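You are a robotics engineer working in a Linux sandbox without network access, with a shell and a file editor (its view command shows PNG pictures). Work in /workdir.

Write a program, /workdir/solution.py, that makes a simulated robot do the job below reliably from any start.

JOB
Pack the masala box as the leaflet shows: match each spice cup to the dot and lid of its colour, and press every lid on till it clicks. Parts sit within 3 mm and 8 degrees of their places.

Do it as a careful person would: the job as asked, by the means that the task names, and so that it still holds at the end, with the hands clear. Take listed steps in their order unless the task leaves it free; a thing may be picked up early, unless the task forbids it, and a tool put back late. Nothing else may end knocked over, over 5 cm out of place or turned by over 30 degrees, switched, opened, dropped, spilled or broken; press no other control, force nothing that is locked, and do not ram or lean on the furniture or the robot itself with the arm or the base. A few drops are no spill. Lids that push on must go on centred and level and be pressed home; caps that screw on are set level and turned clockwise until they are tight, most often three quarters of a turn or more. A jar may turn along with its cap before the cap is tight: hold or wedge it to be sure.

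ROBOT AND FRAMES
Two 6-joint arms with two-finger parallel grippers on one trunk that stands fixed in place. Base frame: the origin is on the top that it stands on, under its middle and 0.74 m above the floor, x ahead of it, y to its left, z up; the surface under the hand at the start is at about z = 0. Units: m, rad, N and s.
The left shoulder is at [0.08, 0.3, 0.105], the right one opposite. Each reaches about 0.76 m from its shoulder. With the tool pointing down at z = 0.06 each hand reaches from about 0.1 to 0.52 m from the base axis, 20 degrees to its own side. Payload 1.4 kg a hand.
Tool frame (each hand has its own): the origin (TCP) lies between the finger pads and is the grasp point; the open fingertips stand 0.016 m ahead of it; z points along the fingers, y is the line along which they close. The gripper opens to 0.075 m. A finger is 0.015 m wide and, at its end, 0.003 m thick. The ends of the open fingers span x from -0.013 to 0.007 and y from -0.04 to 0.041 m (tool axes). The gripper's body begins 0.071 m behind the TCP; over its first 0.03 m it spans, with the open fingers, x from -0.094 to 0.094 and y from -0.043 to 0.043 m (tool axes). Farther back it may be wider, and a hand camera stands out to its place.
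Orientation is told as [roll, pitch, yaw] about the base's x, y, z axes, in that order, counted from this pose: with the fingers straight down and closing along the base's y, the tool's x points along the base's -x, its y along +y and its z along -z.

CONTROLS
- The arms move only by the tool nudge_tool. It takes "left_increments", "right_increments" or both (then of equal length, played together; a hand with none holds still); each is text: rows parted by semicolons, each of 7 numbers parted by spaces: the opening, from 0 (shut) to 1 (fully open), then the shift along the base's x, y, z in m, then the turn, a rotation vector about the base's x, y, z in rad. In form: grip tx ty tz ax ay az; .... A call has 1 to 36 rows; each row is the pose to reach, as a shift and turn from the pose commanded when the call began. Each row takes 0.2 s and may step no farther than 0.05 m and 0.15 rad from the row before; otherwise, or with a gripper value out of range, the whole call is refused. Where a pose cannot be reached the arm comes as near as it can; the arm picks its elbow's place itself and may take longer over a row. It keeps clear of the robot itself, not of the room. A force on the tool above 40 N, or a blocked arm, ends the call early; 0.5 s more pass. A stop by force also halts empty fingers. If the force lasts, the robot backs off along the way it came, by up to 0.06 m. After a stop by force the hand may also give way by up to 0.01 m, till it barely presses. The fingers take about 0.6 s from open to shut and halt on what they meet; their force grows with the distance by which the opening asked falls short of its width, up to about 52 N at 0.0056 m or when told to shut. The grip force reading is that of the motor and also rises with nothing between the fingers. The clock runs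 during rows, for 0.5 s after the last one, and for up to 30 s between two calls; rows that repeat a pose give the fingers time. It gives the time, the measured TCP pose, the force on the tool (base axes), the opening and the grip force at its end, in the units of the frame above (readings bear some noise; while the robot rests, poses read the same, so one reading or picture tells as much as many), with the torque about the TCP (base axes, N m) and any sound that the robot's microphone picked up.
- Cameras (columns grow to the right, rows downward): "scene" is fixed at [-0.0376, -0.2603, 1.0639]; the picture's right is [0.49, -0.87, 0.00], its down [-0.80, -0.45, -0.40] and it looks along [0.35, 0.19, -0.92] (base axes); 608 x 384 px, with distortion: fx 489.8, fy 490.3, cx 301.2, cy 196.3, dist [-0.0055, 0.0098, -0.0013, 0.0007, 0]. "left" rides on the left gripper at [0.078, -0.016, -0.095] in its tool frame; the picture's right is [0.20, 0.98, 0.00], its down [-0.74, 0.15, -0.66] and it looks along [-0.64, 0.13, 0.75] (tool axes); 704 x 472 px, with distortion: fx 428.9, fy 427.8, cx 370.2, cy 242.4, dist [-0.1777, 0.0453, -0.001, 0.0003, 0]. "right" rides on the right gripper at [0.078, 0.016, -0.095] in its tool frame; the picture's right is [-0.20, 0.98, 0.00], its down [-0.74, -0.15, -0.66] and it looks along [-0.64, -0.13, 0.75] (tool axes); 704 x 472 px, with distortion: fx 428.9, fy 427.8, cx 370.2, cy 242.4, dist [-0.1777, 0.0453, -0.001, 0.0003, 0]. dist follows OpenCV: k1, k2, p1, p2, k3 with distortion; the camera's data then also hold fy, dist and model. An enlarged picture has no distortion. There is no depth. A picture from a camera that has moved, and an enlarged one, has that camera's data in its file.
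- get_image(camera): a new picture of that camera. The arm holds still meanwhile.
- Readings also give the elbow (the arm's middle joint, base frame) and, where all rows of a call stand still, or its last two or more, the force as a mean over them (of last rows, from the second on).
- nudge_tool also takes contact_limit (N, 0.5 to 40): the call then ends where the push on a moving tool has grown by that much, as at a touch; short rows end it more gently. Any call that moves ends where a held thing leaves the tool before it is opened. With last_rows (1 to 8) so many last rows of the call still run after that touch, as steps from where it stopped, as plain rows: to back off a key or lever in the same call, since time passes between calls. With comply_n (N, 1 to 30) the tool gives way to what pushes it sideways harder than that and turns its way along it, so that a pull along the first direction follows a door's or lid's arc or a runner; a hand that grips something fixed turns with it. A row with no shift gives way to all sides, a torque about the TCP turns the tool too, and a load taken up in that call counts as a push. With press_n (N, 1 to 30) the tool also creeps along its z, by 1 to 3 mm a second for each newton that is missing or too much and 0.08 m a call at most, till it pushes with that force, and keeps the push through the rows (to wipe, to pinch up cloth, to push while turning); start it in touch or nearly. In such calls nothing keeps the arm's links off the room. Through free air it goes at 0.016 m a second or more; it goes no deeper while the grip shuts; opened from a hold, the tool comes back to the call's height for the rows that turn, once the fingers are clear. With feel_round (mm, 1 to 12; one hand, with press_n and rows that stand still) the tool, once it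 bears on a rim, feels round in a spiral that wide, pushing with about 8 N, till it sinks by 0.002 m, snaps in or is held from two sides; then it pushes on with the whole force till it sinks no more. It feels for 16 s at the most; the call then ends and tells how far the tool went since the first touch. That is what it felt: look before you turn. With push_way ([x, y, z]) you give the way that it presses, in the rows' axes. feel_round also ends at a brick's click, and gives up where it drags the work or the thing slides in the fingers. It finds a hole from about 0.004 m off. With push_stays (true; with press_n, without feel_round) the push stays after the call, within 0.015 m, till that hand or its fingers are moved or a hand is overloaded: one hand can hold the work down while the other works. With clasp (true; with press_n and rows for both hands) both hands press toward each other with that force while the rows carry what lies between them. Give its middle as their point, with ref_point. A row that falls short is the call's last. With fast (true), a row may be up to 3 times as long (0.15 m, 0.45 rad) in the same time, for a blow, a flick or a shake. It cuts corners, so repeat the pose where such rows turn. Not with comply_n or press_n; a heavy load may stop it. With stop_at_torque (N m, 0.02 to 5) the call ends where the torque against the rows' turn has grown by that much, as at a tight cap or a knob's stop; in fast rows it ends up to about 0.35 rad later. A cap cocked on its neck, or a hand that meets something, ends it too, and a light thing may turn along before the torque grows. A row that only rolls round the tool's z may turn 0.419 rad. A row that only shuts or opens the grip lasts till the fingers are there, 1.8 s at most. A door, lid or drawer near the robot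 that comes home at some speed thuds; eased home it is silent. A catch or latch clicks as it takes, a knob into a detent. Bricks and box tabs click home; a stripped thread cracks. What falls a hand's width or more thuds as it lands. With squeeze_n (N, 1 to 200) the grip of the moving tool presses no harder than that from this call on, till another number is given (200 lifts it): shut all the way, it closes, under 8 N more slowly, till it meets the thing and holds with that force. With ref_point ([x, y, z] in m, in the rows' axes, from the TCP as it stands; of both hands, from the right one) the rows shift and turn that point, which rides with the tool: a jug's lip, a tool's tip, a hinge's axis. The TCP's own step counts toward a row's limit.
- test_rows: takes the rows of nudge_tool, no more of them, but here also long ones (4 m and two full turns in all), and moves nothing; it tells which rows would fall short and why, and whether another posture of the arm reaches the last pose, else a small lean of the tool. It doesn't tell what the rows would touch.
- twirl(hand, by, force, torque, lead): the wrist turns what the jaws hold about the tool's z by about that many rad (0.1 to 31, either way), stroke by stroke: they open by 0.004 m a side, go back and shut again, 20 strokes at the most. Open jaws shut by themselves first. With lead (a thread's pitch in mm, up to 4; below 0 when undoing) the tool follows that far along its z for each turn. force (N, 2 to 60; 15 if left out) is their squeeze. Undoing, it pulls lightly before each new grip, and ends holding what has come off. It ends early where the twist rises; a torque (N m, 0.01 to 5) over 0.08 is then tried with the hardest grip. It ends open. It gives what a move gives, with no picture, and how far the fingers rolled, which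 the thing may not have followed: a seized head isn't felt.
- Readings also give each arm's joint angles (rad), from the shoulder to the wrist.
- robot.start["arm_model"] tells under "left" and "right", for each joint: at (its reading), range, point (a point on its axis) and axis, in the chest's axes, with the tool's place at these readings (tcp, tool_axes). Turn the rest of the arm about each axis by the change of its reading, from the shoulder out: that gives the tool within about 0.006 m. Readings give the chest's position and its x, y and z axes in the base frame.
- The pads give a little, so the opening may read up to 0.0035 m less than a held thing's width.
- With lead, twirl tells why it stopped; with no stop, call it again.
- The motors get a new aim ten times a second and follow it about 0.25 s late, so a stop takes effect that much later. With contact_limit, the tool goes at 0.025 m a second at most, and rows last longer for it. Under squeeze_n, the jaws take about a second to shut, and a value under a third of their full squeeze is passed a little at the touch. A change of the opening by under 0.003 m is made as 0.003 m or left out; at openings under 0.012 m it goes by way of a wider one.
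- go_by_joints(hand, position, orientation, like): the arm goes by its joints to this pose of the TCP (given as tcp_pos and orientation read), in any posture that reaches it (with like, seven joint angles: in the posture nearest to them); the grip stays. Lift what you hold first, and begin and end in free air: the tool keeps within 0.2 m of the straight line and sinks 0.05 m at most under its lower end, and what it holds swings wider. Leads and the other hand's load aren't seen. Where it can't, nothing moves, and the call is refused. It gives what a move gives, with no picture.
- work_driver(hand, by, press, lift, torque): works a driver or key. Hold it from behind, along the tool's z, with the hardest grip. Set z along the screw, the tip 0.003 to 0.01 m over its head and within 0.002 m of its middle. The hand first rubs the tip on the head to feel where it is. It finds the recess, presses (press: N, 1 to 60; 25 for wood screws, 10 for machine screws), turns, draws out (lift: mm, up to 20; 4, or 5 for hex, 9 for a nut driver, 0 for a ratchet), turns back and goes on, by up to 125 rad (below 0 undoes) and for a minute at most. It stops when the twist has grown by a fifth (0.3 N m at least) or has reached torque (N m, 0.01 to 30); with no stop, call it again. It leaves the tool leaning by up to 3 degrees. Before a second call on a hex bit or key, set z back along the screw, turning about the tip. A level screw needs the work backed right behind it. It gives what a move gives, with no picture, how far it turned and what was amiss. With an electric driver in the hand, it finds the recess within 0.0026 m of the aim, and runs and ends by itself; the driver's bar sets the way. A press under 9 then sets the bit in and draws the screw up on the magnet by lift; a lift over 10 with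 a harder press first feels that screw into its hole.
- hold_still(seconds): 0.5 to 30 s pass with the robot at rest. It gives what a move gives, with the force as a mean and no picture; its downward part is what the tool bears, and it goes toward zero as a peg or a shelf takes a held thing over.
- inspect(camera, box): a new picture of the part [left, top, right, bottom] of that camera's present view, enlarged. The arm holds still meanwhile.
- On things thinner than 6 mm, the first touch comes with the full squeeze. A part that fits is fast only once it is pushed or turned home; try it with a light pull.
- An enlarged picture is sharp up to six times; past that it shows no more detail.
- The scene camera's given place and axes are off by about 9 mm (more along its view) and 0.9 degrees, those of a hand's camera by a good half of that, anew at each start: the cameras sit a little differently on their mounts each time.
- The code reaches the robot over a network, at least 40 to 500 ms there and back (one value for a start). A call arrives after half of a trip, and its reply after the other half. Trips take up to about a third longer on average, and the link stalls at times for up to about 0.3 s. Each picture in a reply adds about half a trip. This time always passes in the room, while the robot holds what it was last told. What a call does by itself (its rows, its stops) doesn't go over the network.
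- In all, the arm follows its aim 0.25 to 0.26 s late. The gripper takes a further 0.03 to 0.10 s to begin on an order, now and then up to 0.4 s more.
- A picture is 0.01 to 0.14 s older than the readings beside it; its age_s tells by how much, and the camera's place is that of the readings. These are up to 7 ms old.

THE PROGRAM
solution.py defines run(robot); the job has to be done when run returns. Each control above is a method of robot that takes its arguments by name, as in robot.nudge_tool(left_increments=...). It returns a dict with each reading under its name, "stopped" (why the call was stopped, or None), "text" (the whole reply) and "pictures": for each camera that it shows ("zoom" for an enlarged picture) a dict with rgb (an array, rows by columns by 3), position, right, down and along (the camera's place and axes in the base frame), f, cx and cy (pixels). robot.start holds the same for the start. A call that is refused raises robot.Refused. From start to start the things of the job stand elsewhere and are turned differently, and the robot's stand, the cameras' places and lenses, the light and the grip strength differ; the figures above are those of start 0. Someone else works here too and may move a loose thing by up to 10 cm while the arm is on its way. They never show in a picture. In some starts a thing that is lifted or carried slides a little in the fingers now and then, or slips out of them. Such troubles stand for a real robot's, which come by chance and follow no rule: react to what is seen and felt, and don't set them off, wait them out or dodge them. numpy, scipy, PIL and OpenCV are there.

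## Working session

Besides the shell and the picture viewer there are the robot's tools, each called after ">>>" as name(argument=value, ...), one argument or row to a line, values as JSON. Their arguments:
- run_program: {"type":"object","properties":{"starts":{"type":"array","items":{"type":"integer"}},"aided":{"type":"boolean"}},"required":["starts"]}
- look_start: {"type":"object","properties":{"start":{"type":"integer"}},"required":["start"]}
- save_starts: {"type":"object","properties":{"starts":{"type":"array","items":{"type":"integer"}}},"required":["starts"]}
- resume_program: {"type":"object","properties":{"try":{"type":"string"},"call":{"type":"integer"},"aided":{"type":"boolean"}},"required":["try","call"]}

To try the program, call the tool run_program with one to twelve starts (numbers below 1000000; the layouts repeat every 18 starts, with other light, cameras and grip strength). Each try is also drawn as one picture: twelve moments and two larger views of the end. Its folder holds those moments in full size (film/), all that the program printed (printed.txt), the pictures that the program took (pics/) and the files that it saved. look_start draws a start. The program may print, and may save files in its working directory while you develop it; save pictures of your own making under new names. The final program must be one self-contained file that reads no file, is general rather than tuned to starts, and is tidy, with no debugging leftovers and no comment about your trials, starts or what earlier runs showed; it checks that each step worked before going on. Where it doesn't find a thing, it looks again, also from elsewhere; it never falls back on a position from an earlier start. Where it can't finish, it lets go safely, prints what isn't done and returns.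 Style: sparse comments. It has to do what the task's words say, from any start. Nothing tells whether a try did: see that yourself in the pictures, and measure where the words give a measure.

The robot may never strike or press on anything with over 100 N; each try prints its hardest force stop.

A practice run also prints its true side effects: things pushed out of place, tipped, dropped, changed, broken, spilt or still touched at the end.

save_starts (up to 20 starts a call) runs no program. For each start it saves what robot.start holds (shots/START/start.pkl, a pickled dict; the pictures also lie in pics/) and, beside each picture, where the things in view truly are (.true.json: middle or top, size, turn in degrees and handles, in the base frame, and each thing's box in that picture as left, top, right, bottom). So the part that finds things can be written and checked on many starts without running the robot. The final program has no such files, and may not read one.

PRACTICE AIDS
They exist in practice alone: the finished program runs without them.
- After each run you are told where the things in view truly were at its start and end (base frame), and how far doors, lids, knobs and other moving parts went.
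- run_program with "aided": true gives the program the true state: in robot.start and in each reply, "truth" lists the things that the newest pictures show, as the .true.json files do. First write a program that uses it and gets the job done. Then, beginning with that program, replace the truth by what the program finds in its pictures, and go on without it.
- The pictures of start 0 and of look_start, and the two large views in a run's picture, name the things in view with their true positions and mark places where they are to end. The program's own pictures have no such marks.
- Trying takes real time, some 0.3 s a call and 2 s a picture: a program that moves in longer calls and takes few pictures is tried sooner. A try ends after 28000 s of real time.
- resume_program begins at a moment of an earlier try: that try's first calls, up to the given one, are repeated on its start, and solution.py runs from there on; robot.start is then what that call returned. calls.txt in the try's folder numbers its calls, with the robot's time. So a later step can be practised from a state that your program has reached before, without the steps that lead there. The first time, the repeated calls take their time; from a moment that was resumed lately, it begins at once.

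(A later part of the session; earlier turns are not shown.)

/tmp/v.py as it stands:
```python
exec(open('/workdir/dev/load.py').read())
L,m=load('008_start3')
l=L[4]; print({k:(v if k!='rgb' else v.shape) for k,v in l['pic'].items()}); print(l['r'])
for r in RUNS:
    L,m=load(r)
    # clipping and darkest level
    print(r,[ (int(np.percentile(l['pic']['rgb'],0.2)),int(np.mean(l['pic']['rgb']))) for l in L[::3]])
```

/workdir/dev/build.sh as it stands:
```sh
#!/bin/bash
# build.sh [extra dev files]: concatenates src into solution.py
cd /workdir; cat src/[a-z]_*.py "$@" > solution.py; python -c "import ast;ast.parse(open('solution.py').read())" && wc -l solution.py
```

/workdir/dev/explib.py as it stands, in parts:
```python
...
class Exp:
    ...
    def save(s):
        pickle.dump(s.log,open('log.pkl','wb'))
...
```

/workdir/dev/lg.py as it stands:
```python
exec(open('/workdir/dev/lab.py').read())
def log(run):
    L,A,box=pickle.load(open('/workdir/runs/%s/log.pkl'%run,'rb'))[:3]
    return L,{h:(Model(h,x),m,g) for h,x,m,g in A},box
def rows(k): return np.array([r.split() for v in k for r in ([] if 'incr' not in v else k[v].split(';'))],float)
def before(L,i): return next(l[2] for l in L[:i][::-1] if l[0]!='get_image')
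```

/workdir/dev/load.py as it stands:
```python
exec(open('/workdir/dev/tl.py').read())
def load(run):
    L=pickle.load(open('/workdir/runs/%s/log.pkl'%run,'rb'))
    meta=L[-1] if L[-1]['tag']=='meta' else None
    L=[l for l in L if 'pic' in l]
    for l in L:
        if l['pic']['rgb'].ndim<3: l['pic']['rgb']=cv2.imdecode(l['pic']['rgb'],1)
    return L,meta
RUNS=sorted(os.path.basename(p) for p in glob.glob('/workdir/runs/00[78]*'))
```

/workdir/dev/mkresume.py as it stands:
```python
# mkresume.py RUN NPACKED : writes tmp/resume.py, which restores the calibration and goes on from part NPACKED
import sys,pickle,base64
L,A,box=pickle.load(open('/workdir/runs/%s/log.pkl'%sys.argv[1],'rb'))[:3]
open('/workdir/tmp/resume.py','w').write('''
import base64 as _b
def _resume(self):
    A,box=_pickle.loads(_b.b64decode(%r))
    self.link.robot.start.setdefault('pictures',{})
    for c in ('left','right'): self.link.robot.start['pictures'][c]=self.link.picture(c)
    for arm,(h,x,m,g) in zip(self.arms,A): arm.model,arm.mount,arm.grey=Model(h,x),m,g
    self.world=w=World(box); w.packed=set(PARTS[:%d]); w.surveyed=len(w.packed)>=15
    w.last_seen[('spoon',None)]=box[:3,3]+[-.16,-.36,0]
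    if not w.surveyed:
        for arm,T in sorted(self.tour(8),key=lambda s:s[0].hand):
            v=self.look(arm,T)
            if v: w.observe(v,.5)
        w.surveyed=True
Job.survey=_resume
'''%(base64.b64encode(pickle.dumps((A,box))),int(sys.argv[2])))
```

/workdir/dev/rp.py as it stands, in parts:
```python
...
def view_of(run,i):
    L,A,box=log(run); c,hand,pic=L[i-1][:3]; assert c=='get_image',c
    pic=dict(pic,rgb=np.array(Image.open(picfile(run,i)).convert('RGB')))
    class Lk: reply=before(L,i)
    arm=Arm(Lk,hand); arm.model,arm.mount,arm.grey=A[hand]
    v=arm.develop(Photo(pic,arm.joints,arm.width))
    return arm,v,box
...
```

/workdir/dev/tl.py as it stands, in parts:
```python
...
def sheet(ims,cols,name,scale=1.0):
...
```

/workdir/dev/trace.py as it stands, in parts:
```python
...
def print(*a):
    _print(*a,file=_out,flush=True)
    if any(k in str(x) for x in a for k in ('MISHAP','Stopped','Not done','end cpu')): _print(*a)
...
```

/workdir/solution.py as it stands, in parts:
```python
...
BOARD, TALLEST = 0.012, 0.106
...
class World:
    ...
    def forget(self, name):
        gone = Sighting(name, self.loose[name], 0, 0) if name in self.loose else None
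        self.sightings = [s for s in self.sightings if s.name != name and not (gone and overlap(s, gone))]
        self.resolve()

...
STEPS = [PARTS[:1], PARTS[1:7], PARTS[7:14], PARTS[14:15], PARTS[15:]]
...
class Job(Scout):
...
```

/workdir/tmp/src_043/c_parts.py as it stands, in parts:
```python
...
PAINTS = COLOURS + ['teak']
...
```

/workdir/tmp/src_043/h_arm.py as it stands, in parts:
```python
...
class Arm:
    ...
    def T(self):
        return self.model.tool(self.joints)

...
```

>>> run_program(
  starts=[511,513,514,515,516,517,518,519,520,521,522,523],
)

```text
start 511: the program ran to its end; ended at 811 s after 517 calls; force stops 0; side effects: none; picture: runs/044_start511/film.png
truly, at the start (base frame, m): turmeric cup middle [0.495, 0.0, 0.03], turned -90.0 degrees; chilli cup middle [0.356, 0.226, 0.03], turned -2.0 degrees; fennel cup middle [0.52, 0.136, 0.03], turned 75.0 degrees; salt cup middle [0.412, -0.01, 0.03], turned -163.0 degrees; mustard cup middle [0.533, 0.246, 0.025], turned 22.0 degrees; cumin cup middle [0.224, 0.064, 0.03], turned 1.0 degrees; coriander cup middle [0.207, 0.192, 0.026], turned 95.0 degrees; spice cup lid middle [0.207, -0.162, 0.021], turned -47.0 degrees; spice cup lid middle [0.304, 0.124, 0.025], turned 171.0 degrees; spice cup lid middle [0.231, -0.407, 0.025], turned 28.0 degrees; spice cup lid middle [0.215, -0.269, 0.024], turned -64.0 degrees; spice cup lid middle [0.411, 0.095, 0.025], turned 22.0 degrees; spice cup lid middle [0.209, -0.021, 0.022], turned 16.0 degrees; masala box lid middle [0.456, -0.546, 0.04], turned 24.0 degrees; masala box middle [0.43, -0.184, 0.032], turned -90.0 degrees; spice parts board middle [0.38, -0.17, 0.017], turned -90.0 degrees
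truly, at the end (base frame, m): turmeric cup middle [0.432, -0.169, 0.034], turned -107.0 degrees; chilli cup middle [0.432, -0.233, 0.034], turned 12.0 degrees; fennel cup middle [0.486, -0.202, 0.034], turned 3.0 degrees; salt cup middle [0.487, -0.138, 0.034], turned -163.0 degrees; mustard cup middle [0.432, -0.107, 0.034], turned -11.0 degrees; spice spoon middle [0.433, -0.291, 0.063], turned -88.0 degrees; spice cup lid middle [0.432, -0.169, 0.058], turned -45.0 degrees; spice cup lid middle [0.432, -0.233, 0.058], turned 122.0 degrees; spice cup lid middle [0.486, -0.202, 0.058], turned 85.0 degrees; spice cup lid middle [0.487, -0.138, 0.058], turned -16.0 degrees; spice cup lid middle [0.432, -0.107, 0.058], turned -4.0 degrees; spice cup lid middle [0.378, -0.139, 0.058], turned 2.0 degrees; spice cup lid middle [0.377, -0.2, 0.058], turned -32.0 degrees; masala box lid middle [0.432, -0.17, 0.073], turned 76.0 degrees; spice parts board middle [0.38, -0.17, 0.017], turned -90.0 degrees; masala box middle [0.432, -0.184, 0.032], turned -90.0 degrees
 173.0 #83 MISHAP ('cup', 'red') it slipped out of the fingers
 236.6 #122 MISHAP ('cup', 'green') the hand does not get there
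 810.4 end cpu 120 pics 117 calls 496 packed 16

start 513: the program ran to its end; ended at 672 s after 447 calls; force stops 0; side effects: none; picture: runs/044_start513/film.png
truly, at the start (base frame, m): turmeric cup middle [0.445, 0.15, 0.03], turned -90.0 degrees; chilli cup middle [0.35, 0.33, 0.03], turned -90.0 degrees; fennel cup middle [0.468, 0.241, 0.03], turned 73.0 degrees; salt cup middle [0.363, 0.202, 0.03], turned 140.0 degrees; mustard cup middle [0.445, 0.33, 0.03], turned -90.0 degrees; cumin cup middle [0.255, 0.15, 0.03], turned -90.0 degrees; coriander cup middle [0.193, 0.358, 0.03], turned -86.0 degrees; spice spoon middle [0.221, -0.38, 0.059], turned -90.0 degrees; spice cup lid middle [0.215, -0.02, 0.025], turned -90.0 degrees; spice cup lid middle [0.225, 0.223, 0.025], turned 1.0 degrees; spice cup lid middle [0.189, -0.21, 0.025], turned -83.0 degrees; spice cup lid middle [0.208, -0.307, 0.025], turned -48.0 degrees; spice cup lid middle [0.232, -0.126, 0.025], turned 5.0 degrees; spice cup lid middle [0.267, 0.327, 0.025], turned 0.0 degrees; spice cup lid middle [0.178, 0.149, 0.025], turned -175.0 degrees; masala box lid middle [0.449, -0.371, 0.039], turned -179.0 degrees
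truly, at the end (base frame, m): turmeric cup middle [0.381, -0.02, 0.034], turned -116.0 degrees; chilli cup middle [0.382, -0.084, 0.034], turned -177.0 degrees; fennel cup middle [0.436, -0.053, 0.034], turned 68.0 degrees; salt cup middle [0.436, 0.011, 0.034], turned -169.0 degrees; mustard cup middle [0.382, 0.042, 0.034], turned -164.0 degrees; cumin cup middle [0.327, 0.012, 0.034], turned -60.0 degrees; coriander cup middle [0.327, -0.052, 0.034], turned -144.0 degrees; spice spoon middle [0.382, -0.142, 0.063], turned -90.0 degrees; spice cup lid middle [0.381, -0.02, 0.058], turned -73.0 degrees; spice cup lid middle [0.382, -0.084, 0.058], turned -53.0 degrees; spice cup lid middle [0.436, -0.053, 0.058], turned -53.0 degrees; spice cup lid middle [0.436, 0.011, 0.058], turned 75.0 degrees; spice cup lid middle [0.382, 0.042, 0.058], turned 34.0 degrees; spice cup lid middle [0.327, 0.012, 0.058], turned -54.0 degrees; spice cup lid middle [0.327, -0.052, 0.058], turned 152.0 degrees; masala box lid middle [0.381, -0.021, 0.073], turned -128.0 degrees
 672.3 end cpu 99 pics 99 calls 431 packed 16

start 514: the program ran to its end; ended at 709 s after 447 calls; force stops 0; side effects: none; picture: runs/044_start514/film.png
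truly, at the start (base frame, m): turmeric cup middle [0.505, 0.017, 0.03], turned 8.0 degrees; chilli cup middle [0.206, 0.113, 0.026], turned -101.0 degrees; fennel cup middle [0.479, 0.122, 0.03], turned 81.0 degrees; salt cup middle [0.4, 0.0, 0.03], turned -90.0 degrees; mustard cup middle [0.514, 0.209, 0.03], turned 149.0 degrees; cumin cup middle [0.236, 0.008, 0.03], turned -42.0 degrees; coriander cup middle [0.377, 0.171, 0.03], turned 35.0 degrees; spice spoon middle [0.271, -0.53, 0.059], turned -90.0 degrees; spice cup lid middle [0.265, -0.17, 0.025], turned -90.0 degrees; spice cup lid middle [0.37, 0.073, 0.025], turned 9.0 degrees; spice cup lid middle [0.258, -0.368, 0.025], turned 0.0 degrees; spice cup lid middle [0.276, -0.456, 0.025], turned -46.0 degrees; spice cup lid middle [0.265, -0.26, 0.025], turned -90.0 degrees; spice cup lid middle [0.245, 0.243, 0.021], turned 98.0 degrees; spice cup lid middle [0.325, -0.017, 0.025], turned 98.0 degrees; masala box lid middle [0.451, -0.535, 0.041], turned 175.0 degrees
truly, at the end (base frame, m): turmeric cup middle [0.432, -0.171, 0.034], turned -8.0 degrees; chilli cup middle [0.432, -0.233, 0.034], turned -76.0 degrees; fennel cup middle [0.486, -0.202, 0.034], turned -16.0 degrees; salt cup middle [0.487, -0.138, 0.034], turned -89.0 degrees; mustard cup middle [0.432, -0.108, 0.034], turned 84.0 degrees; cumin cup middle [0.376, -0.139, 0.034], turned -102.0 degrees; coriander cup middle [0.377, -0.203, 0.034], turned 7.0 degrees; spice spoon middle [0.431, -0.291, 0.063], turned -90.0 degrees; spice cup lid middle [0.432, -0.171, 0.058], turned -101.0 degrees; spice cup lid middle [0.432, -0.233, 0.058], turned -27.0 degrees; spice cup lid middle [0.486, -0.202, 0.058], turned 33.0 degrees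; spice cup lid middle [0.487, -0.138, 0.058], turned -1.0 degrees; spice cup lid middle [0.432, -0.108, 0.058], turned -74.0 degrees; spice cup lid middle [0.376, -0.139, 0.058], turned 95.0 degrees; spice cup lid middle [0.377, -0.203, 0.058], turned 70.0 degrees; masala box lid middle [0.431, -0.17, 0.073], turned -136.0 degrees
 708.5 end cpu 104 pics 102 calls 430 packed 16

start 515: the program ran to its end; ended at 758 s after 466 calls; force stops 0; side effects: none; picture: runs/044_start515/film.png
truly, at the start (base frame, m): turmeric cup middle [0.495, 0.0, 0.03], turned -90.0 degrees; chilli cup middle [0.397, 0.227, 0.03], turned 17.0 degrees; fennel cup middle [0.484, 0.094, 0.03], turned -180.0 degrees; salt cup middle [0.4, 0.0, 0.03], turned -90.0 degrees; mustard cup middle [0.521, 0.19, 0.03], turned -159.0 degrees; cumin cup middle [0.305, 0.0, 0.03], turned -90.0 degrees; coriander cup middle [0.403, 0.076, 0.03], turned -97.0 degrees; spice spoon middle [0.271, -0.53, 0.059], turned -90.0 degrees; spice cup lid middle [0.259, -0.13, 0.025], turned 52.0 degrees; spice cup lid middle [0.29, 0.122, 0.025], turned -118.0 degrees; spice cup lid middle [0.32, -0.352, 0.025], turned 178.0 degrees; spice cup lid middle [0.229, -0.31, 0.025], turned 90.0 degrees; spice cup lid middle [0.224, 0.224, 0.021], turned 48.0 degrees; spice cup lid middle [0.209, -0.017, 0.022], turned 115.0 degrees; masala box lid middle [0.45, -0.548, 0.041], turned -158.0 degrees; masala box middle [0.43, -0.184, 0.032], turned -90.0 degrees
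truly, at the end (base frame, m): turmeric cup middle [0.432, -0.17, 0.034], turned -107.0 degrees; chilli cup middle [0.432, -0.232, 0.034], turned -36.0 degrees; fennel cup middle [0.486, -0.202, 0.034], turned 131.0 degrees; salt cup middle [0.486, -0.138, 0.034], turned -90.0 degrees; cumin cup middle [0.377, -0.137, 0.034], turned -145.0 degrees; coriander cup middle [0.377, -0.2, 0.034], turned -138.0 degrees; spice spoon middle [0.431, -0.291, 0.063], turned -90.0 degrees; spice cup lid middle [0.432, -0.17, 0.058], turned 31.0 degrees; spice cup lid middle [0.432, -0.232, 0.058], turned -170.0 degrees; spice cup lid middle [0.486, -0.202, 0.058], turned -155.0 degrees; spice cup lid middle [0.486, -0.138, 0.058], turned -24.0 degrees; spice cup lid middle [0.432, -0.107, 0.058], turned 152.0 degrees; spice cup lid middle [0.377, -0.137, 0.058], turned 40.0 degrees; spice cup lid middle [0.377, -0.2, 0.058], turned 71.0 degrees; masala box lid middle [0.431, -0.17, 0.073], turned -106.0 degrees; spice parts board middle [0.38, -0.17, 0.017], turned -90.0 degrees
 757.9 end cpu 98 pics 103 calls 448 packed 16

start 516: the program ran to its end; ended at 769 s after 440 calls; force stops 0; side effects: none; picture: runs/044_start516/film.png
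truly, at the start (base frame, m): turmeric cup middle [0.495, 0.0, 0.03], turned -90.0 degrees; chilli cup middle [0.422, 0.171, 0.03], turned 161.0 degrees; fennel cup middle [0.505, 0.123, 0.03], turned -10.0 degrees; salt cup middle [0.405, -0.013, 0.03], turned -141.0 degrees; mustard cup middle [0.516, 0.246, 0.025], turned 116.0 degrees; cumin cup middle [0.305, 0.0, 0.03], turned -90.0 degrees; coriander cup middle [0.425, 0.094, 0.03], turned 91.0 degrees; spice cup lid middle [0.235, -0.18, 0.025], turned 1.0 degrees; spice cup lid middle [0.229, 0.105, 0.025], turned 101.0 degrees; spice cup lid middle [0.265, -0.35, 0.025], turned -90.0 degrees; spice cup lid middle [0.249, -0.435, 0.025], turned 114.0 degrees; spice cup lid middle [0.221, -0.27, 0.025], turned 115.0 degrees; spice cup lid middle [0.289, 0.224, 0.025], turned -167.0 degrees; spice cup lid middle [0.208, -0.098, 0.022], turned -103.0 degrees; masala box lid middle [0.427, -0.531, 0.042], turned 80.0 degrees; masala box middle [0.43, -0.184, 0.032], turned -90.0 degrees
truly, at the end (base frame, m): turmeric cup middle [0.432, -0.17, 0.034], turned -105.0 degrees; chilli cup middle [0.432, -0.233, 0.034], turned -173.0 degrees; fennel cup middle [0.486, -0.201, 0.034], turned -97.0 degrees; salt cup middle [0.487, -0.139, 0.034], turned -137.0 degrees; mustard cup middle [0.432, -0.108, 0.034], turned 86.0 degrees; cumin cup middle [0.378, -0.139, 0.034], turned -145.0 degrees; coriander cup middle [0.377, -0.202, 0.034], turned 73.0 degrees; spice spoon middle [0.431, -0.291, 0.063], turned -89.0 degrees; spice cup lid middle [0.432, -0.17, 0.058], turned -15.0 degrees; spice cup lid middle [0.432, -0.233, 0.058], turned 44.0 degrees; spice cup lid middle [0.486, -0.201, 0.058], turned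 -63.0 degrees; spice cup lid middle [0.487, -0.139, 0.058], turned 166.0 degrees; spice cup lid middle [0.432, -0.108, 0.058], turned 164.0 degrees; spice cup lid middle [0.378, -0.139, 0.058], turned 148.0 degrees; spice cup lid middle [0.377, -0.202, 0.058], turned -128.0 degrees; masala box lid middle [0.431, -0.17, 0.073], turned 132.0 degrees
 137.8 #57 MISHAP ('cup', 'red') it is not where it was
 152.5 #63 MISHAP ('cup', 'red') it is not where it was
 768.4 end cpu 102 pics 103 calls 423 packed 16

start 517: the program ran to its end; ended at 672 s after 439 calls; force stops 0; side effects: none; picture: runs/044_start517/film.png
truly, at the start (base frame, m): turmeric cup middle [0.495, 0.0, 0.03], turned -90.0 degrees; chilli cup middle [0.364, 0.169, 0.03], turned 25.0 degrees; fennel cup middle [0.495, 0.09, 0.03], turned -90.0 degrees; salt cup middle [0.414, -0.02, 0.03], turned -139.0 degrees; mustard cup middle [0.449, 0.177, 0.03], turned -75.0 degrees; cumin cup middle [0.235, 0.016, 0.03], turned 11.0 degrees; coriander cup middle [0.235, 0.145, 0.03], turned 32.0 degrees; spice spoon middle [0.271, -0.53, 0.059], turned -90.0 degrees; spice cup lid middle [0.535, 0.234, 0.02], turned -112.0 degrees; spice cup lid middle [0.265, -0.35, 0.025], turned -90.0 degrees; spice cup lid middle [0.307, -0.43, 0.025], turned 172.0 degrees; spice cup lid middle [0.287, -0.265, 0.025], turned 91.0 degrees; spice cup lid middle [0.236, 0.242, 0.02], turned -100.0 degrees; spice cup lid middle [0.231, -0.077, 0.025], turned -22.0 degrees; masala box lid middle [0.468, -0.523, 0.041], turned -95.0 degrees; masala box middle [0.43, -0.184, 0.032], turned -90.0 degrees
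truly, at the end (base frame, m): turmeric cup middle [0.432, -0.169, 0.034], turned -105.0 degrees; chilli cup middle [0.431, -0.232, 0.034], turned 58.0 degrees; fennel cup middle [0.486, -0.201, 0.034], turned -135.0 degrees; mustard cup middle [0.432, -0.106, 0.034], turned -130.0 degrees; cumin cup middle [0.377, -0.138, 0.034], turned -53.0 degrees; coriander cup middle [0.377, -0.201, 0.034], turned -29.0 degrees; spice spoon middle [0.431, -0.291, 0.063], turned -89.0 degrees; spice cup lid middle [0.432, -0.169, 0.058], turned -102.0 degrees; spice cup lid middle [0.431, -0.232, 0.058], turned 165.0 degrees; spice cup lid middle [0.486, -0.201, 0.058], turned -63.0 degrees; spice cup lid middle [0.486, -0.138, 0.058], turned -141.0 degrees; spice cup lid middle [0.432, -0.106, 0.058], turned 109.0 degrees; spice cup lid middle [0.377, -0.138, 0.058], turned -121.0 degrees; spice cup lid middle [0.377, -0.201, 0.058], turned -56.0 degrees; masala box lid middle [0.431, -0.17, 0.073], turned -47.0 degrees; spice parts board middle [0.38, -0.17, 0.017], turned -90.0 degrees
 671.8 end cpu 101 pics 106 calls 421 packed 16

start 518: the program ran to its end; ended at 773 s after 495 calls; force stops 0; side effects: none; picture: runs/044_start518/film.png
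truly, at the start (base frame, m): turmeric cup middle [0.495, 0.1, 0.03], turned -90.0 degrees; chilli cup middle [0.343, 0.27, 0.03], turned 80.0 degrees; fennel cup middle [0.521, 0.226, 0.03], turned -4.0 degrees; salt cup middle [0.4, 0.1, 0.03], turned -90.0 degrees; mustard cup middle [0.502, 0.345, 0.026], turned 44.0 degrees; cumin cup middle [0.326, 0.173, 0.03], turned -111.0 degrees; coriander cup middle [0.4, 0.19, 0.03], turned -90.0 degrees; spice spoon middle [0.271, -0.43, 0.059], turned -90.0 degrees; spice cup lid middle [0.237, -0.072, 0.025], turned -163.0 degrees; spice cup lid middle [0.237, 0.184, 0.025], turned -85.0 degrees; spice cup lid middle [0.265, -0.25, 0.025], turned -90.0 degrees; spice cup lid middle [0.224, -0.345, 0.025], turned 52.0 degrees; spice cup lid middle [0.247, -0.164, 0.025], turned 13.0 degrees; spice cup lid middle [0.207, 0.321, 0.02], turned 100.0 degrees; spice cup lid middle [0.321, 0.083, 0.025], turned -104.0 degrees; masala box lid middle [0.449, -0.456, 0.04], turned -168.0 degrees
truly, at the end (base frame, m): turmeric cup middle [0.432, -0.069, 0.034], turned -110.0 degrees; chilli cup middle [0.431, -0.132, 0.034], turned 10.0 degrees; fennel cup middle [0.486, -0.101, 0.034], turned -132.0 degrees; salt cup middle [0.485, -0.038, 0.034], turned -88.0 degrees; mustard cup middle [0.432, -0.008, 0.034], turned -69.0 degrees; coriander cup middle [0.375, -0.101, 0.034], turned -178.0 degrees; spice spoon middle [0.431, -0.191, 0.063], turned -90.0 degrees; spice cup lid middle [0.432, -0.069, 0.058], turned 178.0 degrees; spice cup lid middle [0.431, -0.132, 0.058], turned -130.0 degrees; spice cup lid middle [0.486, -0.101, 0.058], turned -80.0 degrees; spice cup lid middle [0.485, -0.038, 0.058], turned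 128.0 degrees; spice cup lid middle [0.432, -0.008, 0.058], turned 41.0 degrees; spice cup lid middle [0.376, -0.039, 0.058], turned 104.0 degrees; spice cup lid middle [0.375, -0.101, 0.058], turned -131.0 degrees; masala box lid middle [0.431, -0.07, 0.073], turned -114.0 degrees
 190.9 #86 MISHAP ('cup', 'red') it slipped out of the fingers
 772.5 end cpu 136 pics 115 calls 476 packed 16

start 519: the program ran to its end; ended at 820 s after 488 calls; force stops 0; side effects: none; picture: runs/044_start519/film.png
truly, at the start (base frame, m): turmeric cup middle [0.482, 0.011, 0.03], turned 138.0 degrees; chilli cup middle [0.332, 0.015, 0.03], turned -93.0 degrees; fennel cup middle [0.475, 0.156, 0.03], turned 154.0 degrees; salt cup middle [0.4, 0.0, 0.03], turned -90.0 degrees; mustard cup middle [0.21, 0.123, 0.027], turned 5.0 degrees; cumin cup middle [0.257, -0.003, 0.03], turned -80.0 degrees; coriander cup middle [0.4, 0.09, 0.03], turned -90.0 degrees; spice spoon middle [0.271, -0.53, 0.059], turned -90.0 degrees; spice cup lid middle [0.309, 0.111, 0.025], turned 131.0 degrees; spice cup lid middle [0.367, -0.357, 0.025], turned -73.0 degrees; spice cup lid middle [0.227, -0.464, 0.025], turned -29.0 degrees; spice cup lid middle [0.265, -0.26, 0.025], turned -90.0 degrees; spice cup lid middle [0.244, 0.238, 0.022], turned -158.0 degrees; spice cup lid middle [0.25, -0.09, 0.025], turned 111.0 degrees; masala box lid middle [0.432, -0.538, 0.042], turned -5.0 degrees; masala box middle [0.43, -0.184, 0.032], turned -90.0 degrees
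truly, at the end (base frame, m): turmeric cup middle [0.432, -0.17, 0.034], turned 121.0 degrees; chilli cup middle [0.431, -0.232, 0.034], turned -41.0 degrees; salt cup middle [0.486, -0.139, 0.034], turned -90.0 degrees; cumin cup middle [0.377, -0.137, 0.034], turned -140.0 degrees; coriander cup middle [0.376, -0.2, 0.034], turned -81.0 degrees; spice cup lid middle [0.432, -0.17, 0.058], turned -96.0 degrees; spice cup lid middle [0.431, -0.232, 0.058], turned 74.0 degrees; spice cup lid middle [0.486, -0.201, 0.058], turned -52.0 degrees; spice cup lid middle [0.486, -0.139, 0.058], turned -16.0 degrees; spice cup lid middle [0.432, -0.106, 0.058], turned -74.0 degrees; spice cup lid middle [0.377, -0.137, 0.058], turned -173.0 degrees; spice cup lid middle [0.376, -0.2, 0.058], turned 81.0 degrees; masala box lid middle [0.431, -0.17, 0.073], turned 47.0 degrees; spice parts board middle [0.38, -0.17, 0.017], turned -90.0 degrees; masala box middle [0.431, -0.184, 0.032], turned -90.0 degrees
 316.2 #160 MISHAP ('cup', 'black') it slipped out of the fingers
 437.1 #234 MISHAP ('lid', 'yellow') the grasp missed
 820.1 end cpu 118 pics 112 calls 468 packed 16

start 520: the program ran to its end; ended at 652 s after 445 calls; force stops 0; side effects: none; picture: runs/044_start520/film.png
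truly, at the start (base frame, m): turmeric cup middle [0.495, 0.1, 0.03], turned -90.0 degrees; chilli cup middle [0.41, 0.302, 0.03], turned 26.0 degrees; fennel cup middle [0.549, 0.2, 0.027], turned 63.0 degrees; salt cup middle [0.417, 0.097, 0.03], turned -179.0 degrees; mustard cup middle [0.535, 0.323, 0.03], turned -80.0 degrees; cumin cup middle [0.305, 0.1, 0.03], turned -90.0 degrees; coriander cup middle [0.413, 0.201, 0.03], turned 43.0 degrees; spice spoon middle [0.271, -0.43, 0.059], turned -90.0 degrees; spice cup lid middle [0.246, -0.143, 0.025], turned 114.0 degrees; spice cup lid middle [0.21, 0.158, 0.022], turned 77.0 degrees; spice cup lid middle [0.214, -0.238, 0.024], turned -98.0 degrees; spice cup lid middle [0.303, -0.27, 0.025], turned 163.0 degrees; spice cup lid middle [0.215, -0.457, 0.021], turned -160.0 degrees; spice cup lid middle [0.287, 0.264, 0.025], turned -178.0 degrees; spice cup lid middle [0.229, 0.043, 0.025], turned 168.0 degrees; masala box lid middle [0.464, -0.417, 0.041], turned 177.0 degrees
truly, at the end (base frame, m): turmeric cup middle [0.432, -0.07, 0.034], turned -111.0 degrees; chilli cup middle [0.431, -0.133, 0.034], turned -35.0 degrees; fennel cup middle [0.486, -0.103, 0.034], turned -48.0 degrees; salt cup middle [0.486, -0.039, 0.034], turned -175.0 degrees; mustard cup middle [0.432, -0.008, 0.034], turned -153.0 degrees; cumin cup middle [0.376, -0.039, 0.034], turned -58.0 degrees; coriander cup middle [0.377, -0.101, 0.034], turned -43.0 degrees; spice spoon middle [0.431, -0.191, 0.063], turned -90.0 degrees; spice cup lid middle [0.432, -0.07, 0.058], turned 105.0 degrees; spice cup lid middle [0.431, -0.133, 0.058], turned 30.0 degrees; spice cup lid middle [0.486, -0.103, 0.058], turned 47.0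 degrees; spice cup lid middle [0.486, -0.039, 0.058], turned -173.0 degrees; spice cup lid middle [0.432, -0.008, 0.058], turned -84.0 degrees; spice cup lid middle [0.376, -0.039, 0.058], turned 143.0 degrees; spice cup lid middle [0.377, -0.101, 0.058], turned 137.0 degrees; masala box lid middle [0.431, -0.07, 0.073], turned -135.0 degrees
 651.5 end cpu 105 pics 103 calls 427 packed 16

start 521: the program ran to its end; ended at 676 s after 420 calls; force stops 0; side effects: none; picture: runs/044_start521/film.png
truly, at the start (base frame, m): turmeric cup middle [0.495, 0.1, 0.03], turned -90.0 degrees; chilli cup middle [0.37, 0.315, 0.03], turned -77.0 degrees; fennel cup middle [0.503, 0.201, 0.03], turned 110.0 degrees; salt cup middle [0.412, 0.121, 0.03], turned -173.0 degrees; mustard cup middle [0.419, 0.221, 0.03], turned -82.0 degrees; cumin cup middle [0.305, 0.1, 0.03], turned -90.0 degrees; coriander cup middle [0.328, 0.188, 0.03], turned 7.0 degrees; spice spoon middle [0.271, -0.43, 0.059], turned -90.0 degrees; spice cup lid middle [0.208, 0.003, 0.022], turned 85.0 degrees; spice cup lid middle [0.221, 0.189, 0.025], turned -108.0 degrees; spice cup lid middle [0.395, -0.265, 0.025], turned -162.0 degrees; spice cup lid middle [0.265, -0.34, 0.025], turned -90.0 degrees; spice cup lid middle [0.287, -0.256, 0.025], turned 157.0 degrees; spice cup lid middle [0.284, 0.32, 0.025], turned -82.0 degrees; spice cup lid middle [0.269, -0.159, 0.025], turned 53.0 degrees; masala box lid middle [0.448, -0.438, 0.041], turned -5.0 degrees
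truly, at the end (base frame, m): turmeric cup middle [0.431, -0.069, 0.034], turned -114.0 degrees; chilli cup middle [0.432, -0.132, 0.034], turned -152.0 degrees; fennel cup middle [0.486, -0.1, 0.034], turned -46.0 degrees; salt cup middle [0.487, -0.038, 0.034], turned -172.0 degrees; mustard cup middle [0.432, -0.006, 0.034], turned -141.0 degrees; cumin cup middle [0.377, -0.039, 0.034], turned -57.0 degrees; coriander cup middle [0.377, -0.101, 0.034], turned -25.0 degrees; spice spoon middle [0.431, -0.191, 0.063], turned -89.0 degrees; spice cup lid middle [0.431, -0.069, 0.058], turned 48.0 degrees; spice cup lid middle [0.432, -0.132, 0.058], turned -157.0 degrees; spice cup lid middle [0.486, -0.1, 0.058], turned -144.0 degrees; spice cup lid middle [0.487, -0.038, 0.058], turned -27.0 degrees; spice cup lid middle [0.432, -0.006, 0.058], turned -175.0 degrees; spice cup lid middle [0.377, -0.039, 0.058], turned -135.0 degrees; spice cup lid middle [0.377, -0.101, 0.058], turned 50.0 degrees; masala box lid middle [0.431, -0.07, 0.073], turned 48.0 degrees
 676.3 end cpu 101 pics 99 calls 403 packed 16

start 522: the program ran to its end; ended at 804 s after 483 calls; force stops 0; side effects: none; picture: runs/044_start522/film.png
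truly, at the start (base frame, m): turmeric cup middle [0.495, 0.119, 0.03], turned -111.0 degrees; chilli cup middle [0.354, 0.342, 0.026], turned 5.0 degrees; fennel cup middle [0.303, 0.238, 0.03], turned 50.0 degrees; salt cup middle [0.402, 0.075, 0.03], turned 14.0 degrees; mustard cup middle [0.534, 0.294, 0.03], turned -78.0 degrees; cumin cup middle [0.486, 0.22, 0.03], turned 98.0 degrees; coriander cup middle [0.205, 0.335, 0.025], turned 128.0 degrees; spice spoon middle [0.271, -0.43, 0.059], turned -90.0 degrees; spice cup lid middle [0.265, -0.07, 0.025], turned -90.0 degrees; spice cup lid middle [0.223, 0.141, 0.025], turned -78.0 degrees; spice cup lid middle [0.26, -0.21, 0.025], turned -131.0 degrees; spice cup lid middle [0.214, -0.405, 0.024], turned -172.0 degrees; spice cup lid middle [0.32, 0.093, 0.025], turned -172.0 degrees; spice cup lid middle [0.214, 0.237, 0.024], turned 101.0 degrees; spice cup lid middle [0.265, 0.018, 0.025], turned -90.0 degrees; masala box lid middle [0.428, -0.35, 0.042], turned -90.0 degrees
truly, at the end (base frame, m): turmeric cup middle [0.431, -0.069, 0.034], turned -135.0 degrees; chilli cup middle [0.432, -0.132, 0.034], turned -110.0 degrees; fennel cup middle [0.486, -0.1, 0.034], turned -94.0 degrees; cumin cup middle [0.376, -0.037, 0.034], turned 98.0 degrees; coriander cup middle [0.376, -0.1, 0.034], turned -46.0 degrees; spice spoon middle [0.433, -0.189, 0.063], turned -90.0 degrees; spice cup lid middle [0.431, -0.069, 0.058], turned -108.0 degrees; spice cup lid middle [0.432, -0.132, 0.058], turned -123.0 degrees; spice cup lid middle [0.486, -0.1, 0.058], turned -130.0 degrees; spice cup lid middle [0.486, -0.037, 0.058], turned -171.0 degrees; spice cup lid middle [0.431, -0.005, 0.058],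 turned 171.0 degrees; spice cup lid middle [0.376, -0.037, 0.058], turned -65.0 degrees; spice cup lid middle [0.376, -0.1, 0.058], turned -115.0 degrees; masala box lid middle [0.431, -0.069, 0.073], turned -49.0 degrees; spice parts board middle [0.38, -0.07, 0.017], turned -90.0 degrees
 803.5 end cpu 104 pics 105 calls 465 packed 16

start 523: the program ran to its end; ended at 728 s after 487 calls; force stops 0; side effects: none; picture: runs/044_start523/film.png
truly, at the start (base frame, m): chilli cup middle [0.4, 0.221, 0.03], turned 170.0 degrees; fennel cup middle [0.495, 0.09, 0.03], turned -90.0 degrees; salt cup middle [0.42, 0.007, 0.03], turned 30.0 degrees; mustard cup middle [0.539, 0.228, 0.03], turned 103.0 degrees; cumin cup middle [0.305, 0.0, 0.03], turned -90.0 degrees; coriander cup middle [0.405, 0.138, 0.03], turned 67.0 degrees; spice spoon middle [0.271, -0.53, 0.059], turned -90.0 degrees; spice cup lid middle [0.215, 0.001, 0.024], turned 61.0 degrees; spice cup lid middle [0.29, 0.09, 0.025], turned -90.0 degrees; spice cup lid middle [0.243, -0.346, 0.025], turned 180.0 degrees; spice cup lid middle [0.267, -0.465, 0.025], turned -90.0 degrees; spice cup lid middle [0.265, -0.26, 0.025], turned -90.0 degrees; spice cup lid middle [0.244, 0.185, 0.025], turned 57.0 degrees; spice cup lid middle [0.277, -0.114, 0.025], turned 31.0 degrees; masala box lid middle [0.428, -0.45, 0.042], turned -90.0 degrees; masala box middle [0.43, -0.184, 0.032], turned -90.0 degrees
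truly, at the end (base frame, m): turmeric cup middle [0.431, -0.171, 0.034], turned -104.0 degrees; chilli cup middle [0.432, -0.233, 0.034], turned 109.0 degrees; fennel cup middle [0.486, -0.202, 0.034], turned -136.0 degrees; salt cup middle [0.487, -0.139, 0.034], turned 65.0 degrees; mustard cup middle [0.432, -0.108, 0.034], turned 36.0 degrees; spice spoon middle [0.433, -0.291, 0.063], turned -90.0 degrees; spice cup lid middle [0.431, -0.171, 0.058], turned 18.0 degrees; spice cup lid middle [0.432, -0.233, 0.058], turned -135.0 degrees; spice cup lid middle [0.486, -0.202, 0.058], turned -140.0 degrees; spice cup lid middle [0.487, -0.139, 0.058], turned -69.0 degrees; spice cup lid middle [0.432, -0.108, 0.058], turned -74.0 degrees; spice cup lid middle [0.377, -0.137, 0.058], turned 14.0 degrees; spice cup lid middle [0.377, -0.2, 0.058], turned 9.0 degrees; masala box lid middle [0.431, -0.17, 0.073], turned -49.0 degrees; spice parts board middle [0.38, -0.17, 0.017], turned -90.0 degrees; masala box middle [0.431, -0.184, 0.032], turned -90.0 degrees
 251.7 #141 MISHAP ('cup', 'white') it slipped out of the fingers
 728.0 end cpu 118 pics 108 calls 469 packed 16
```

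```bash
cd /workdir && python dev/mkresume.py 044_start511 4 && cat >> tmp/resume.py <<'E'
_r0=_resume
def _resume2(self):
    _r0(self)
    w=self.world; n=('cup','black')
    w.forget(n); w.handled.add(n); w.last_seen[n]=np.array([.52,.235,BOARD])
Job.survey=_resume2
del STEPS[2:]
E
dev/build.sh dev/trace.py tmp/resume.py; sed -n 179,184p runs/043_start511/calls.txt
```

```text
1910 solution.py
179 311.5 s nudge_tool
180 311.7 s get_image
181 314.2 s nudge_tool
182 315.6 s nudge_tool
183 319.5 s nudge_tool
184 322.2 s nudge_tool
```

>>> resume_program(
  try="043_start511",
  call=182,
)

```text
start 511: the program ran to its end; ended at 672 s after 194 calls; force stops 0; side effects: none; picture: runs/045_start511/film.png
truly, at the start (base frame, m): turmeric cup middle [0.495, 0.0, 0.03], turned -90.0 degrees; chilli cup middle [0.356, 0.226, 0.03], turned -2.0 degrees; fennel cup middle [0.52, 0.136, 0.03], turned 75.0 degrees; salt cup middle [0.412, -0.01, 0.03], turned -163.0 degrees; mustard cup middle [0.533, 0.246, 0.025], turned 22.0 degrees; cumin cup middle [0.224, 0.064, 0.03], turned 1.0 degrees; coriander cup middle [0.207, 0.192, 0.026], turned 95.0 degrees; spice cup lid middle [0.207, -0.162, 0.021], turned -47.0 degrees; spice cup lid middle [0.304, 0.124, 0.025], turned 171.0 degrees; spice cup lid middle [0.231, -0.407, 0.025], turned 28.0 degrees; spice cup lid middle [0.215, -0.269, 0.024], turned -64.0 degrees; spice cup lid middle [0.411, 0.095, 0.025], turned 22.0 degrees; spice cup lid middle [0.209, -0.021, 0.022], turned 16.0 degrees; masala box lid middle [0.456, -0.546, 0.04], turned 24.0 degrees; masala box middle [0.43, -0.184, 0.032], turned -90.0 degrees; spice parts board middle [0.38, -0.17, 0.017], turned -90.0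 degrees
truly, at the end (base frame, m): turmeric cup middle [0.431, -0.17, 0.034], turned -101.0 degrees; chilli cup middle [0.43, -0.233, 0.034], turned -20.0 degrees; fennel cup middle [0.484, -0.201, 0.034], turned -24.0 degrees; salt cup middle [0.485, -0.138, 0.034], turned -161.0 degrees; mustard cup middle [0.429, -0.106, 0.034], turned 24.0 degrees; cumin cup middle [0.375, -0.138, 0.034], turned -37.0 degrees; coriander cup middle [0.375, -0.201, 0.034], turned -29.0 degrees; spice spoon middle [0.271, -0.53, 0.059], turned -90.0 degrees; spice cup lid middle [0.207, -0.162, 0.021], turned -47.0 degrees; spice cup lid middle [0.304, 0.124, 0.025], turned 171.0 degrees; spice cup lid middle [0.231, -0.407, 0.025], turned 28.0 degrees; spice cup lid middle [0.207, -0.496, 0.021], turned -98.0 degrees; spice cup lid middle [0.215, -0.269, 0.024], turned -64.0 degrees; spice cup lid middle [0.208, -0.021, 0.022], turned 16.0 degrees; masala box lid middle [0.456, -0.546, 0.04], turned 24.0 degrees; spice parts board middle [0.38, -0.17, 0.017], turned -90.0 degrees
 439.7 #60 MISHAP ('cup', 'black') the spot is taken
 447.7 #64 MISHAP ('cup', 'black') the spot is taken
 456.6 #67 MISHAP ('cup', 'black') the spot is taken
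 468.9 #71 MISHAP ('cup', 'black') the spot is taken
 475.2 #74 MISHAP ('cup', 'black') the spot is taken
 482.2 #78 MISHAP ('cup', 'black') the spot is taken
 484.5 #80 MISHAP ('cup', 'black') the spot is taken
 494.0 #83 MISHAP ('cup', 'black') the spot is taken
 498.9 #85 MISHAP ('cup', 'black') the spot is taken
 578.8 #131 MISHAP ('cup', 'blue') it slipped out of the fingers
 624.2 #159 MISHAP ('cup', 'orange') the robot is in its own way
 672.0 end cpu 50 pics 54 calls 187 packed 7
```

```bash
cd /workdir; grep -n -A75 -m1 "PLAN ('cup', 'black')" runs/045_start511/trace.txt | cut -c1-190; cat tmp/v.py
```

```text
2: 376.9 PLAN ('cup', 'black') [562.7 196.4  25.4] t90 13.7 left [116.   0.  17.] [346.5  27.3  38. ]
3- 381.3 #29 observe ('cup', 'black') ('q0.50 s0.88 p0.29', [561.6, 193.7, 25.6], 90)
4- 386.6 #32   settled [ 0.3 -0.2 -0.2] [-2.5 -4.2  3.2]
5- 388.4 #33 {'squeeze_n': 25} None [] [ 3.2 -0.8  2.4] w 50.9 24.4
6- 389.8 #35 load cup q0.46 s0.91 p0.26 pt [1.7 0.1 0.5] lean [116.4  -1.4] w 50.9
7- 397.1 #38 load cup q0.58 s0.91 p0.46 pt [1.7 0.  0.4] lean [116.2  -1.4] w 50.9
8- 399.2 #40 load cup q0.59 s0.91 p0.47 pt [1.7 0.  0.4] lean [116.2  -1.4] w 50.9
9- 401.7 #41 {'contact_limit': 12} None [] [0.9 1.8 0.5] w 50.9 23.7
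10- 401.7   lowered, left 0.6
11- 404.4 PLAN ('cup', 'black') [346.5  27.3  38. ] t90 6.3 right [-32.   0. 169.] [ 312.5 -303.3   12. ]
12- 418.1 #48 observe ('cup', 'black') ('q0.70 s1.00 p0.66', [361.3, 13.0, 33.6], 87)
13- 418.1 PLAN ('cup', 'black') [361.3  13.   33.6] t87 6.3 right [-32.   0.  68.] [ 312.5 -303.3   12. ]
14- 422.5 #50 observe ('cup', 'black') ('q0.68 s1.00 p0.68', [360.3, 13.5, 35.1], 89)
15- 428.2 #54   settled [-0.8 -0.1 -0.5] [-2.4  1.2 -2.4]
16- 430.6 #55 {'squeeze_n': 25} None [] [ 0.1  0.7 -0.3] w 51.4 24.4
17- 431.9 #57 load cup q0.74 s0.85 p0.55 pt [-0.3  0.1  0.3] lean [-32.1  -0.7] w 51.4
18- 439.7 #60 load cup q0.65 s0.85 p0.38 pt [-0.8 -0.1  0.7] lean [-31.1  -0.2] w 51.4
19- 439.7 #60 MISHAP ('cup', 'black') the spot is taken
20- 439.7 #61 load cup q0.65 s0.85 p0.39 pt [-0.8 -0.1  0.7] lean [-30.8   0.1] w 51.4
21- 447.7 #64 load cup q0.71 s0.85 p0.41 pt [-0.4  0.1  0.4] lean [-32.3  -0.7] w 51.4
22- 447.7 #64 MISHAP ('cup', 'black') the spot is taken
23- 456.6 #67 load cup q0.71 s0.85 p0.46 pt [-0.5  0.1  0.5] lean [-32.1  -0.7] w 51.4
24- 456.6 #67 MISHAP ('cup', 'black') the spot is taken
25- 468.9 #71 load cup q0.72 s0.85 p0.45 pt [-0.4  0.1  0.4] lean [-32.7  -1.2] w 51.4
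26- 468.9 #71 MISHAP ('cup', 'black') the spot is taken
27- 475.2 #74 load cup q0.76 s0.84 p0.54 pt [-0.4  0.1  0.4] lean [-32.6  -1.4] w 51.4
28- 475.2 #74 MISHAP ('cup', 'black') the spot is taken
29- 475.2 #75 load cup q0.75 s0.84 p0.52 pt [-0.4  0.2  0.4] lean [-32.7  -1.5] w 51.4
30- 482.2 #78 load cup q0.63 s0.85 p0.33 pt [-1.   0.   0.9] lean [-31.6  -0.9] w 51.4
31- 482.2 #78 MISHAP ('cup', 'black') the spot is taken
32- 484.5 #80 load cup q0.70 s0.85 p0.45 pt [-0.6 -0.   0.6] lean [-31.4  -0.5] w 51.4
33- 484.5 #80 MISHAP ('cup', 'black') the spot is taken
34- 494.0 #83 load cup q0.72 s0.85 p0.45 pt [-0.5  0.1  0.5] lean [-32.2  -0.8] w 51.4
35- 494.0 #83 MISHAP ('cup', 'black') the spot is taken
36- 498.9 #85 load cup q0.76 s0.85 p0.54 pt [-0.4  0.1  0.4] lean [-32.5  -1.2] w 51.4
37- 498.9 #85 MISHAP ('cup', 'black') the spot is taken
38- 498.9 #86 load cup q0.76 s0.84 p0.53 pt [-0.4  0.1  0.4] lean [-32.6  -1.4] w 51.4
39- 509.7 #89 load cup q0.66 s0.85 p0.37 pt [-0.6  0.1  0.6] lean [-32.3  -0.9] w 51.4
40- 512.6 #91 load cup q0.62 s0.85 p0.31 pt [-0.6  0.   0.6] lean [-32.1  -0.2] w 51.4
41- 515.2 #92 {'contact_limit': 12} None [] [ 0.  -0.2  2.7] w 51.4 23.9
42- 515.2   lowered, left 2.9
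43- 524.0 box q0.70 s1.00 p0.64 5 [ 0.2  0.1 -6.   0.8 -1.2  0.1]
44- 524.0 PLAN ('cup', 'black') [ 112.5 -538.3    0. ] t0 0.8 right [ 13.   0. -78.] None
45- 529.0 #99 observe ('cup', 'black') ('q0.67 s0.83 p0.54', [111.8, -536.9, 1.5], 0)
46- 533.4 #101   settled [0.1 0.1 0.6] [ 1.9  1.1 -1.1]
47- 535.6 #102 {'squeeze_n': 25} None [] [-0.3 -0.5 -0.5] w 50.6 23.7
48- 537.0 #104 load cup q0.64 s0.79 p0.37 pt [-0.1 -0.2 -0.5] lean [12.5 -0.1] w 50.6
49- 545.7 #107 load cup q0.60 s0.79 p0.32 pt [ 0.1 -0.1 -0.7] lean [12.6 -0. ] w 50.6
50- 545.7 box q0.62 s0.24 p1.12 5 [ 1.1 -0.3  1.1  1.   0.8 -1.6]
51- 548.4 #109 load cup q0.57 s0.79 p0.24 pt [ 0.3 -0.1 -0.9] lean [12.6 -0. ] w 50.6
52- 548.4 box q0.65 s0.35 p0.18 5 [ 3.2  0.1  2.4 -0.5  0.7 -0.9]
53- 554.5 #114   settled [0.6 0.3 0.1] [-0.3  0.4  1. ]
54- 556.0 #115 {'contact_limit': 12} None [] [4.6 1.3 1.6] w 50.6 23.0
55- 556.0   lowered, left 0.9
56- 560.0 box q0.61 s0.40 p0.16 7 [ 2.7  0.7 -2.2  0.6 -1.8 -0.3]
57- 560.0 #119 SITS ('cup', 'black') q0.37 s0.91 p0.15 [-0.8 -1.   0.7] tilt [-0.2  1.7 -0. ]
58- 562.2 PLAN ('cup', 'blue') [214.6  67.5  11.5] t1 0.5 right [13.  0. 67.] None
59- 565.0 #122 observe ('cup', 'blue') ('q0.70 s1.00 p0.67', [214.7, 67.0, 11.8], 0)
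60- 573.0 #127   settled [ 0.7  0.9 -0.2] [ 3.9 -1.3  1.1]
61- 575.0 #128 {'squeeze_n': 25} None [] [-1.3 -2.   0.1] w 50.9 24.2
62- 576.3 #130 load cup q0.71 s0.79 p0.50 pt [-0.6 -0.1 -0.6] lean [12.9  0. ] w 50.9
63- 578.8 #131 {} stopped in row 4 (right hand): the held thing left the tool; the commanded pose is now the measured one [] [-0.5 -2.2 -1.3] w 22.1 0.0
64- 578.8 #131 MISHAP ('cup', 'blue') it slipped out of the fingers
65- 582.5 box q0.70 s1.00 p0.62 8 [ 0.9 -2.   5.3 -1.9  2.6  0.1]
66- 587.0 #136 observe ('cup', 'blue') ('q0.71 s1.00 p0.80', [217.8, 69.7, 11.5], 0)
67- 587.0 PLAN ('cup', 'blue') [217.8  69.7  11.5] t0 0.7 right [13.  0. 37.] None
68- 591.5 #138 observe ('cup', 'blue') ('q0.73 s1.00 p0.74', [216.2, 69.5, 11.1], 0)
69- 598.8 #140   settled [-0.4  0.1 -0.5] [ 0.9  0.3 -4.1]
70- 600.7 #141 {'squeeze_n': 25} None [] [ 0.2 -0.3  1.1] w 50.4 23.7
71- 602.1 #143 load cup q0.66 s0.77 p0.43 pt [-1.4  0.  -1. ] lean [11.5  0.4] w 50.4
72- 605.9 #145 load cup q0.75 s0.77 p0.56 pt [-1.5 -0.1 -1.3] lean [12.7 -0.1] w 50.4
73- 605.9 box q0.60 s0.42 p0.23 6 [-0.7 -0.4  0.1 -0.1 -0.3  0.1]
74- 607.6 #147 load cup q0.75 s0.77 p0.56 pt [-1.5 -0.1 -1.4] lean [12.7 -0.1] w 50.4
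75- 607.6 box q0.62 s0.81 p0.40 8 [-1.1  1.8 -0.9 -1.5 -0.4 -1.3]
76- 612.7 #151   settled [ 0.2 -0.  -0.2] [-2.6 -2.6 -0.5]
77- 614.2 #152 {'contact_limit': 12} None [] [0.8 0.1 6.3] w 50.4 23.5
import sys,glob,cv2,numpy as np
run=sys.argv[1]; a,b=int(sys.argv[2]),int(sys.argv[3]); cols=int(sys.argv[4]) if len(sys.argv)>4 else 4
fs=[f for f in sorted(glob.glob('runs/%s/pics/*.png'%run)) if a<=int(f.split('/')[-1][:3])<=b]
ims=[]
w=1600//cols; h=w*472//704
for f in fs:
    im=cv2.resize(cv2.imread(f),(w,h),interpolation=cv2.INTER_AREA); cv2.putText(im,f.split('/')[-1][:-4],(4,16),0,.55,(0,255,255),2); ims.append(im)
while len(ims)%cols: ims.append(0*ims[0])
cv2.imwrite('tmp/sheet.png',np.vstack([np.hstack(ims[i:i+cols]) for i in range(0,len(ims),cols)]))
```

```bash
cd /workdir && cat > tmp/t.py <<'E'
exec(open('/workdir/dev/rp.py').read())
ims=[]
for i in (60,64,67,71,78,85):
    arm,v,box=view_of('045_start511',i)
    g=v.odds[len(PAINTS):].max(0)
    print(i,arm.T[:3,3],v.eye,v.T[:3,2])
    ims.append(np.hstack([cv2.resize(v.rgb,(440,295)),cv2.resize(np.dstack([g]*3)*255,(440,295)).astype(np.uint8)]))
Image.fromarray(np.vstack([np.hstack(ims[k:k+2]) for k in (0,2,4)])).save('tmp/sheet.png')
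E
python tmp/t.py
```

```text
60 [ 0.27 -0.29  0.12] [ 0.27 -0.26  0.24] [-0.03 -0.24 -0.97]
64 [ 0.32 -0.41  0.12] [ 0.29 -0.42  0.24] [ 0.23  0.04 -0.97]
67 [ 0.32 -0.36  0.12] [ 0.33 -0.33  0.24] [-0.15 -0.18 -0.97]
71 [ 0.31 -0.02  0.11] [ 0.32 -0.05  0.23] [-0.04  0.23 -0.97]
78 [ 0.26 -0.25  0.12] [ 0.25 -0.22  0.24] [ 0.   -0.24 -0.97]
85 [ 0.34 -0.02  0.12] [ 0.26 -0.11  0.1 ] [0.65 0.75 0.12]
```

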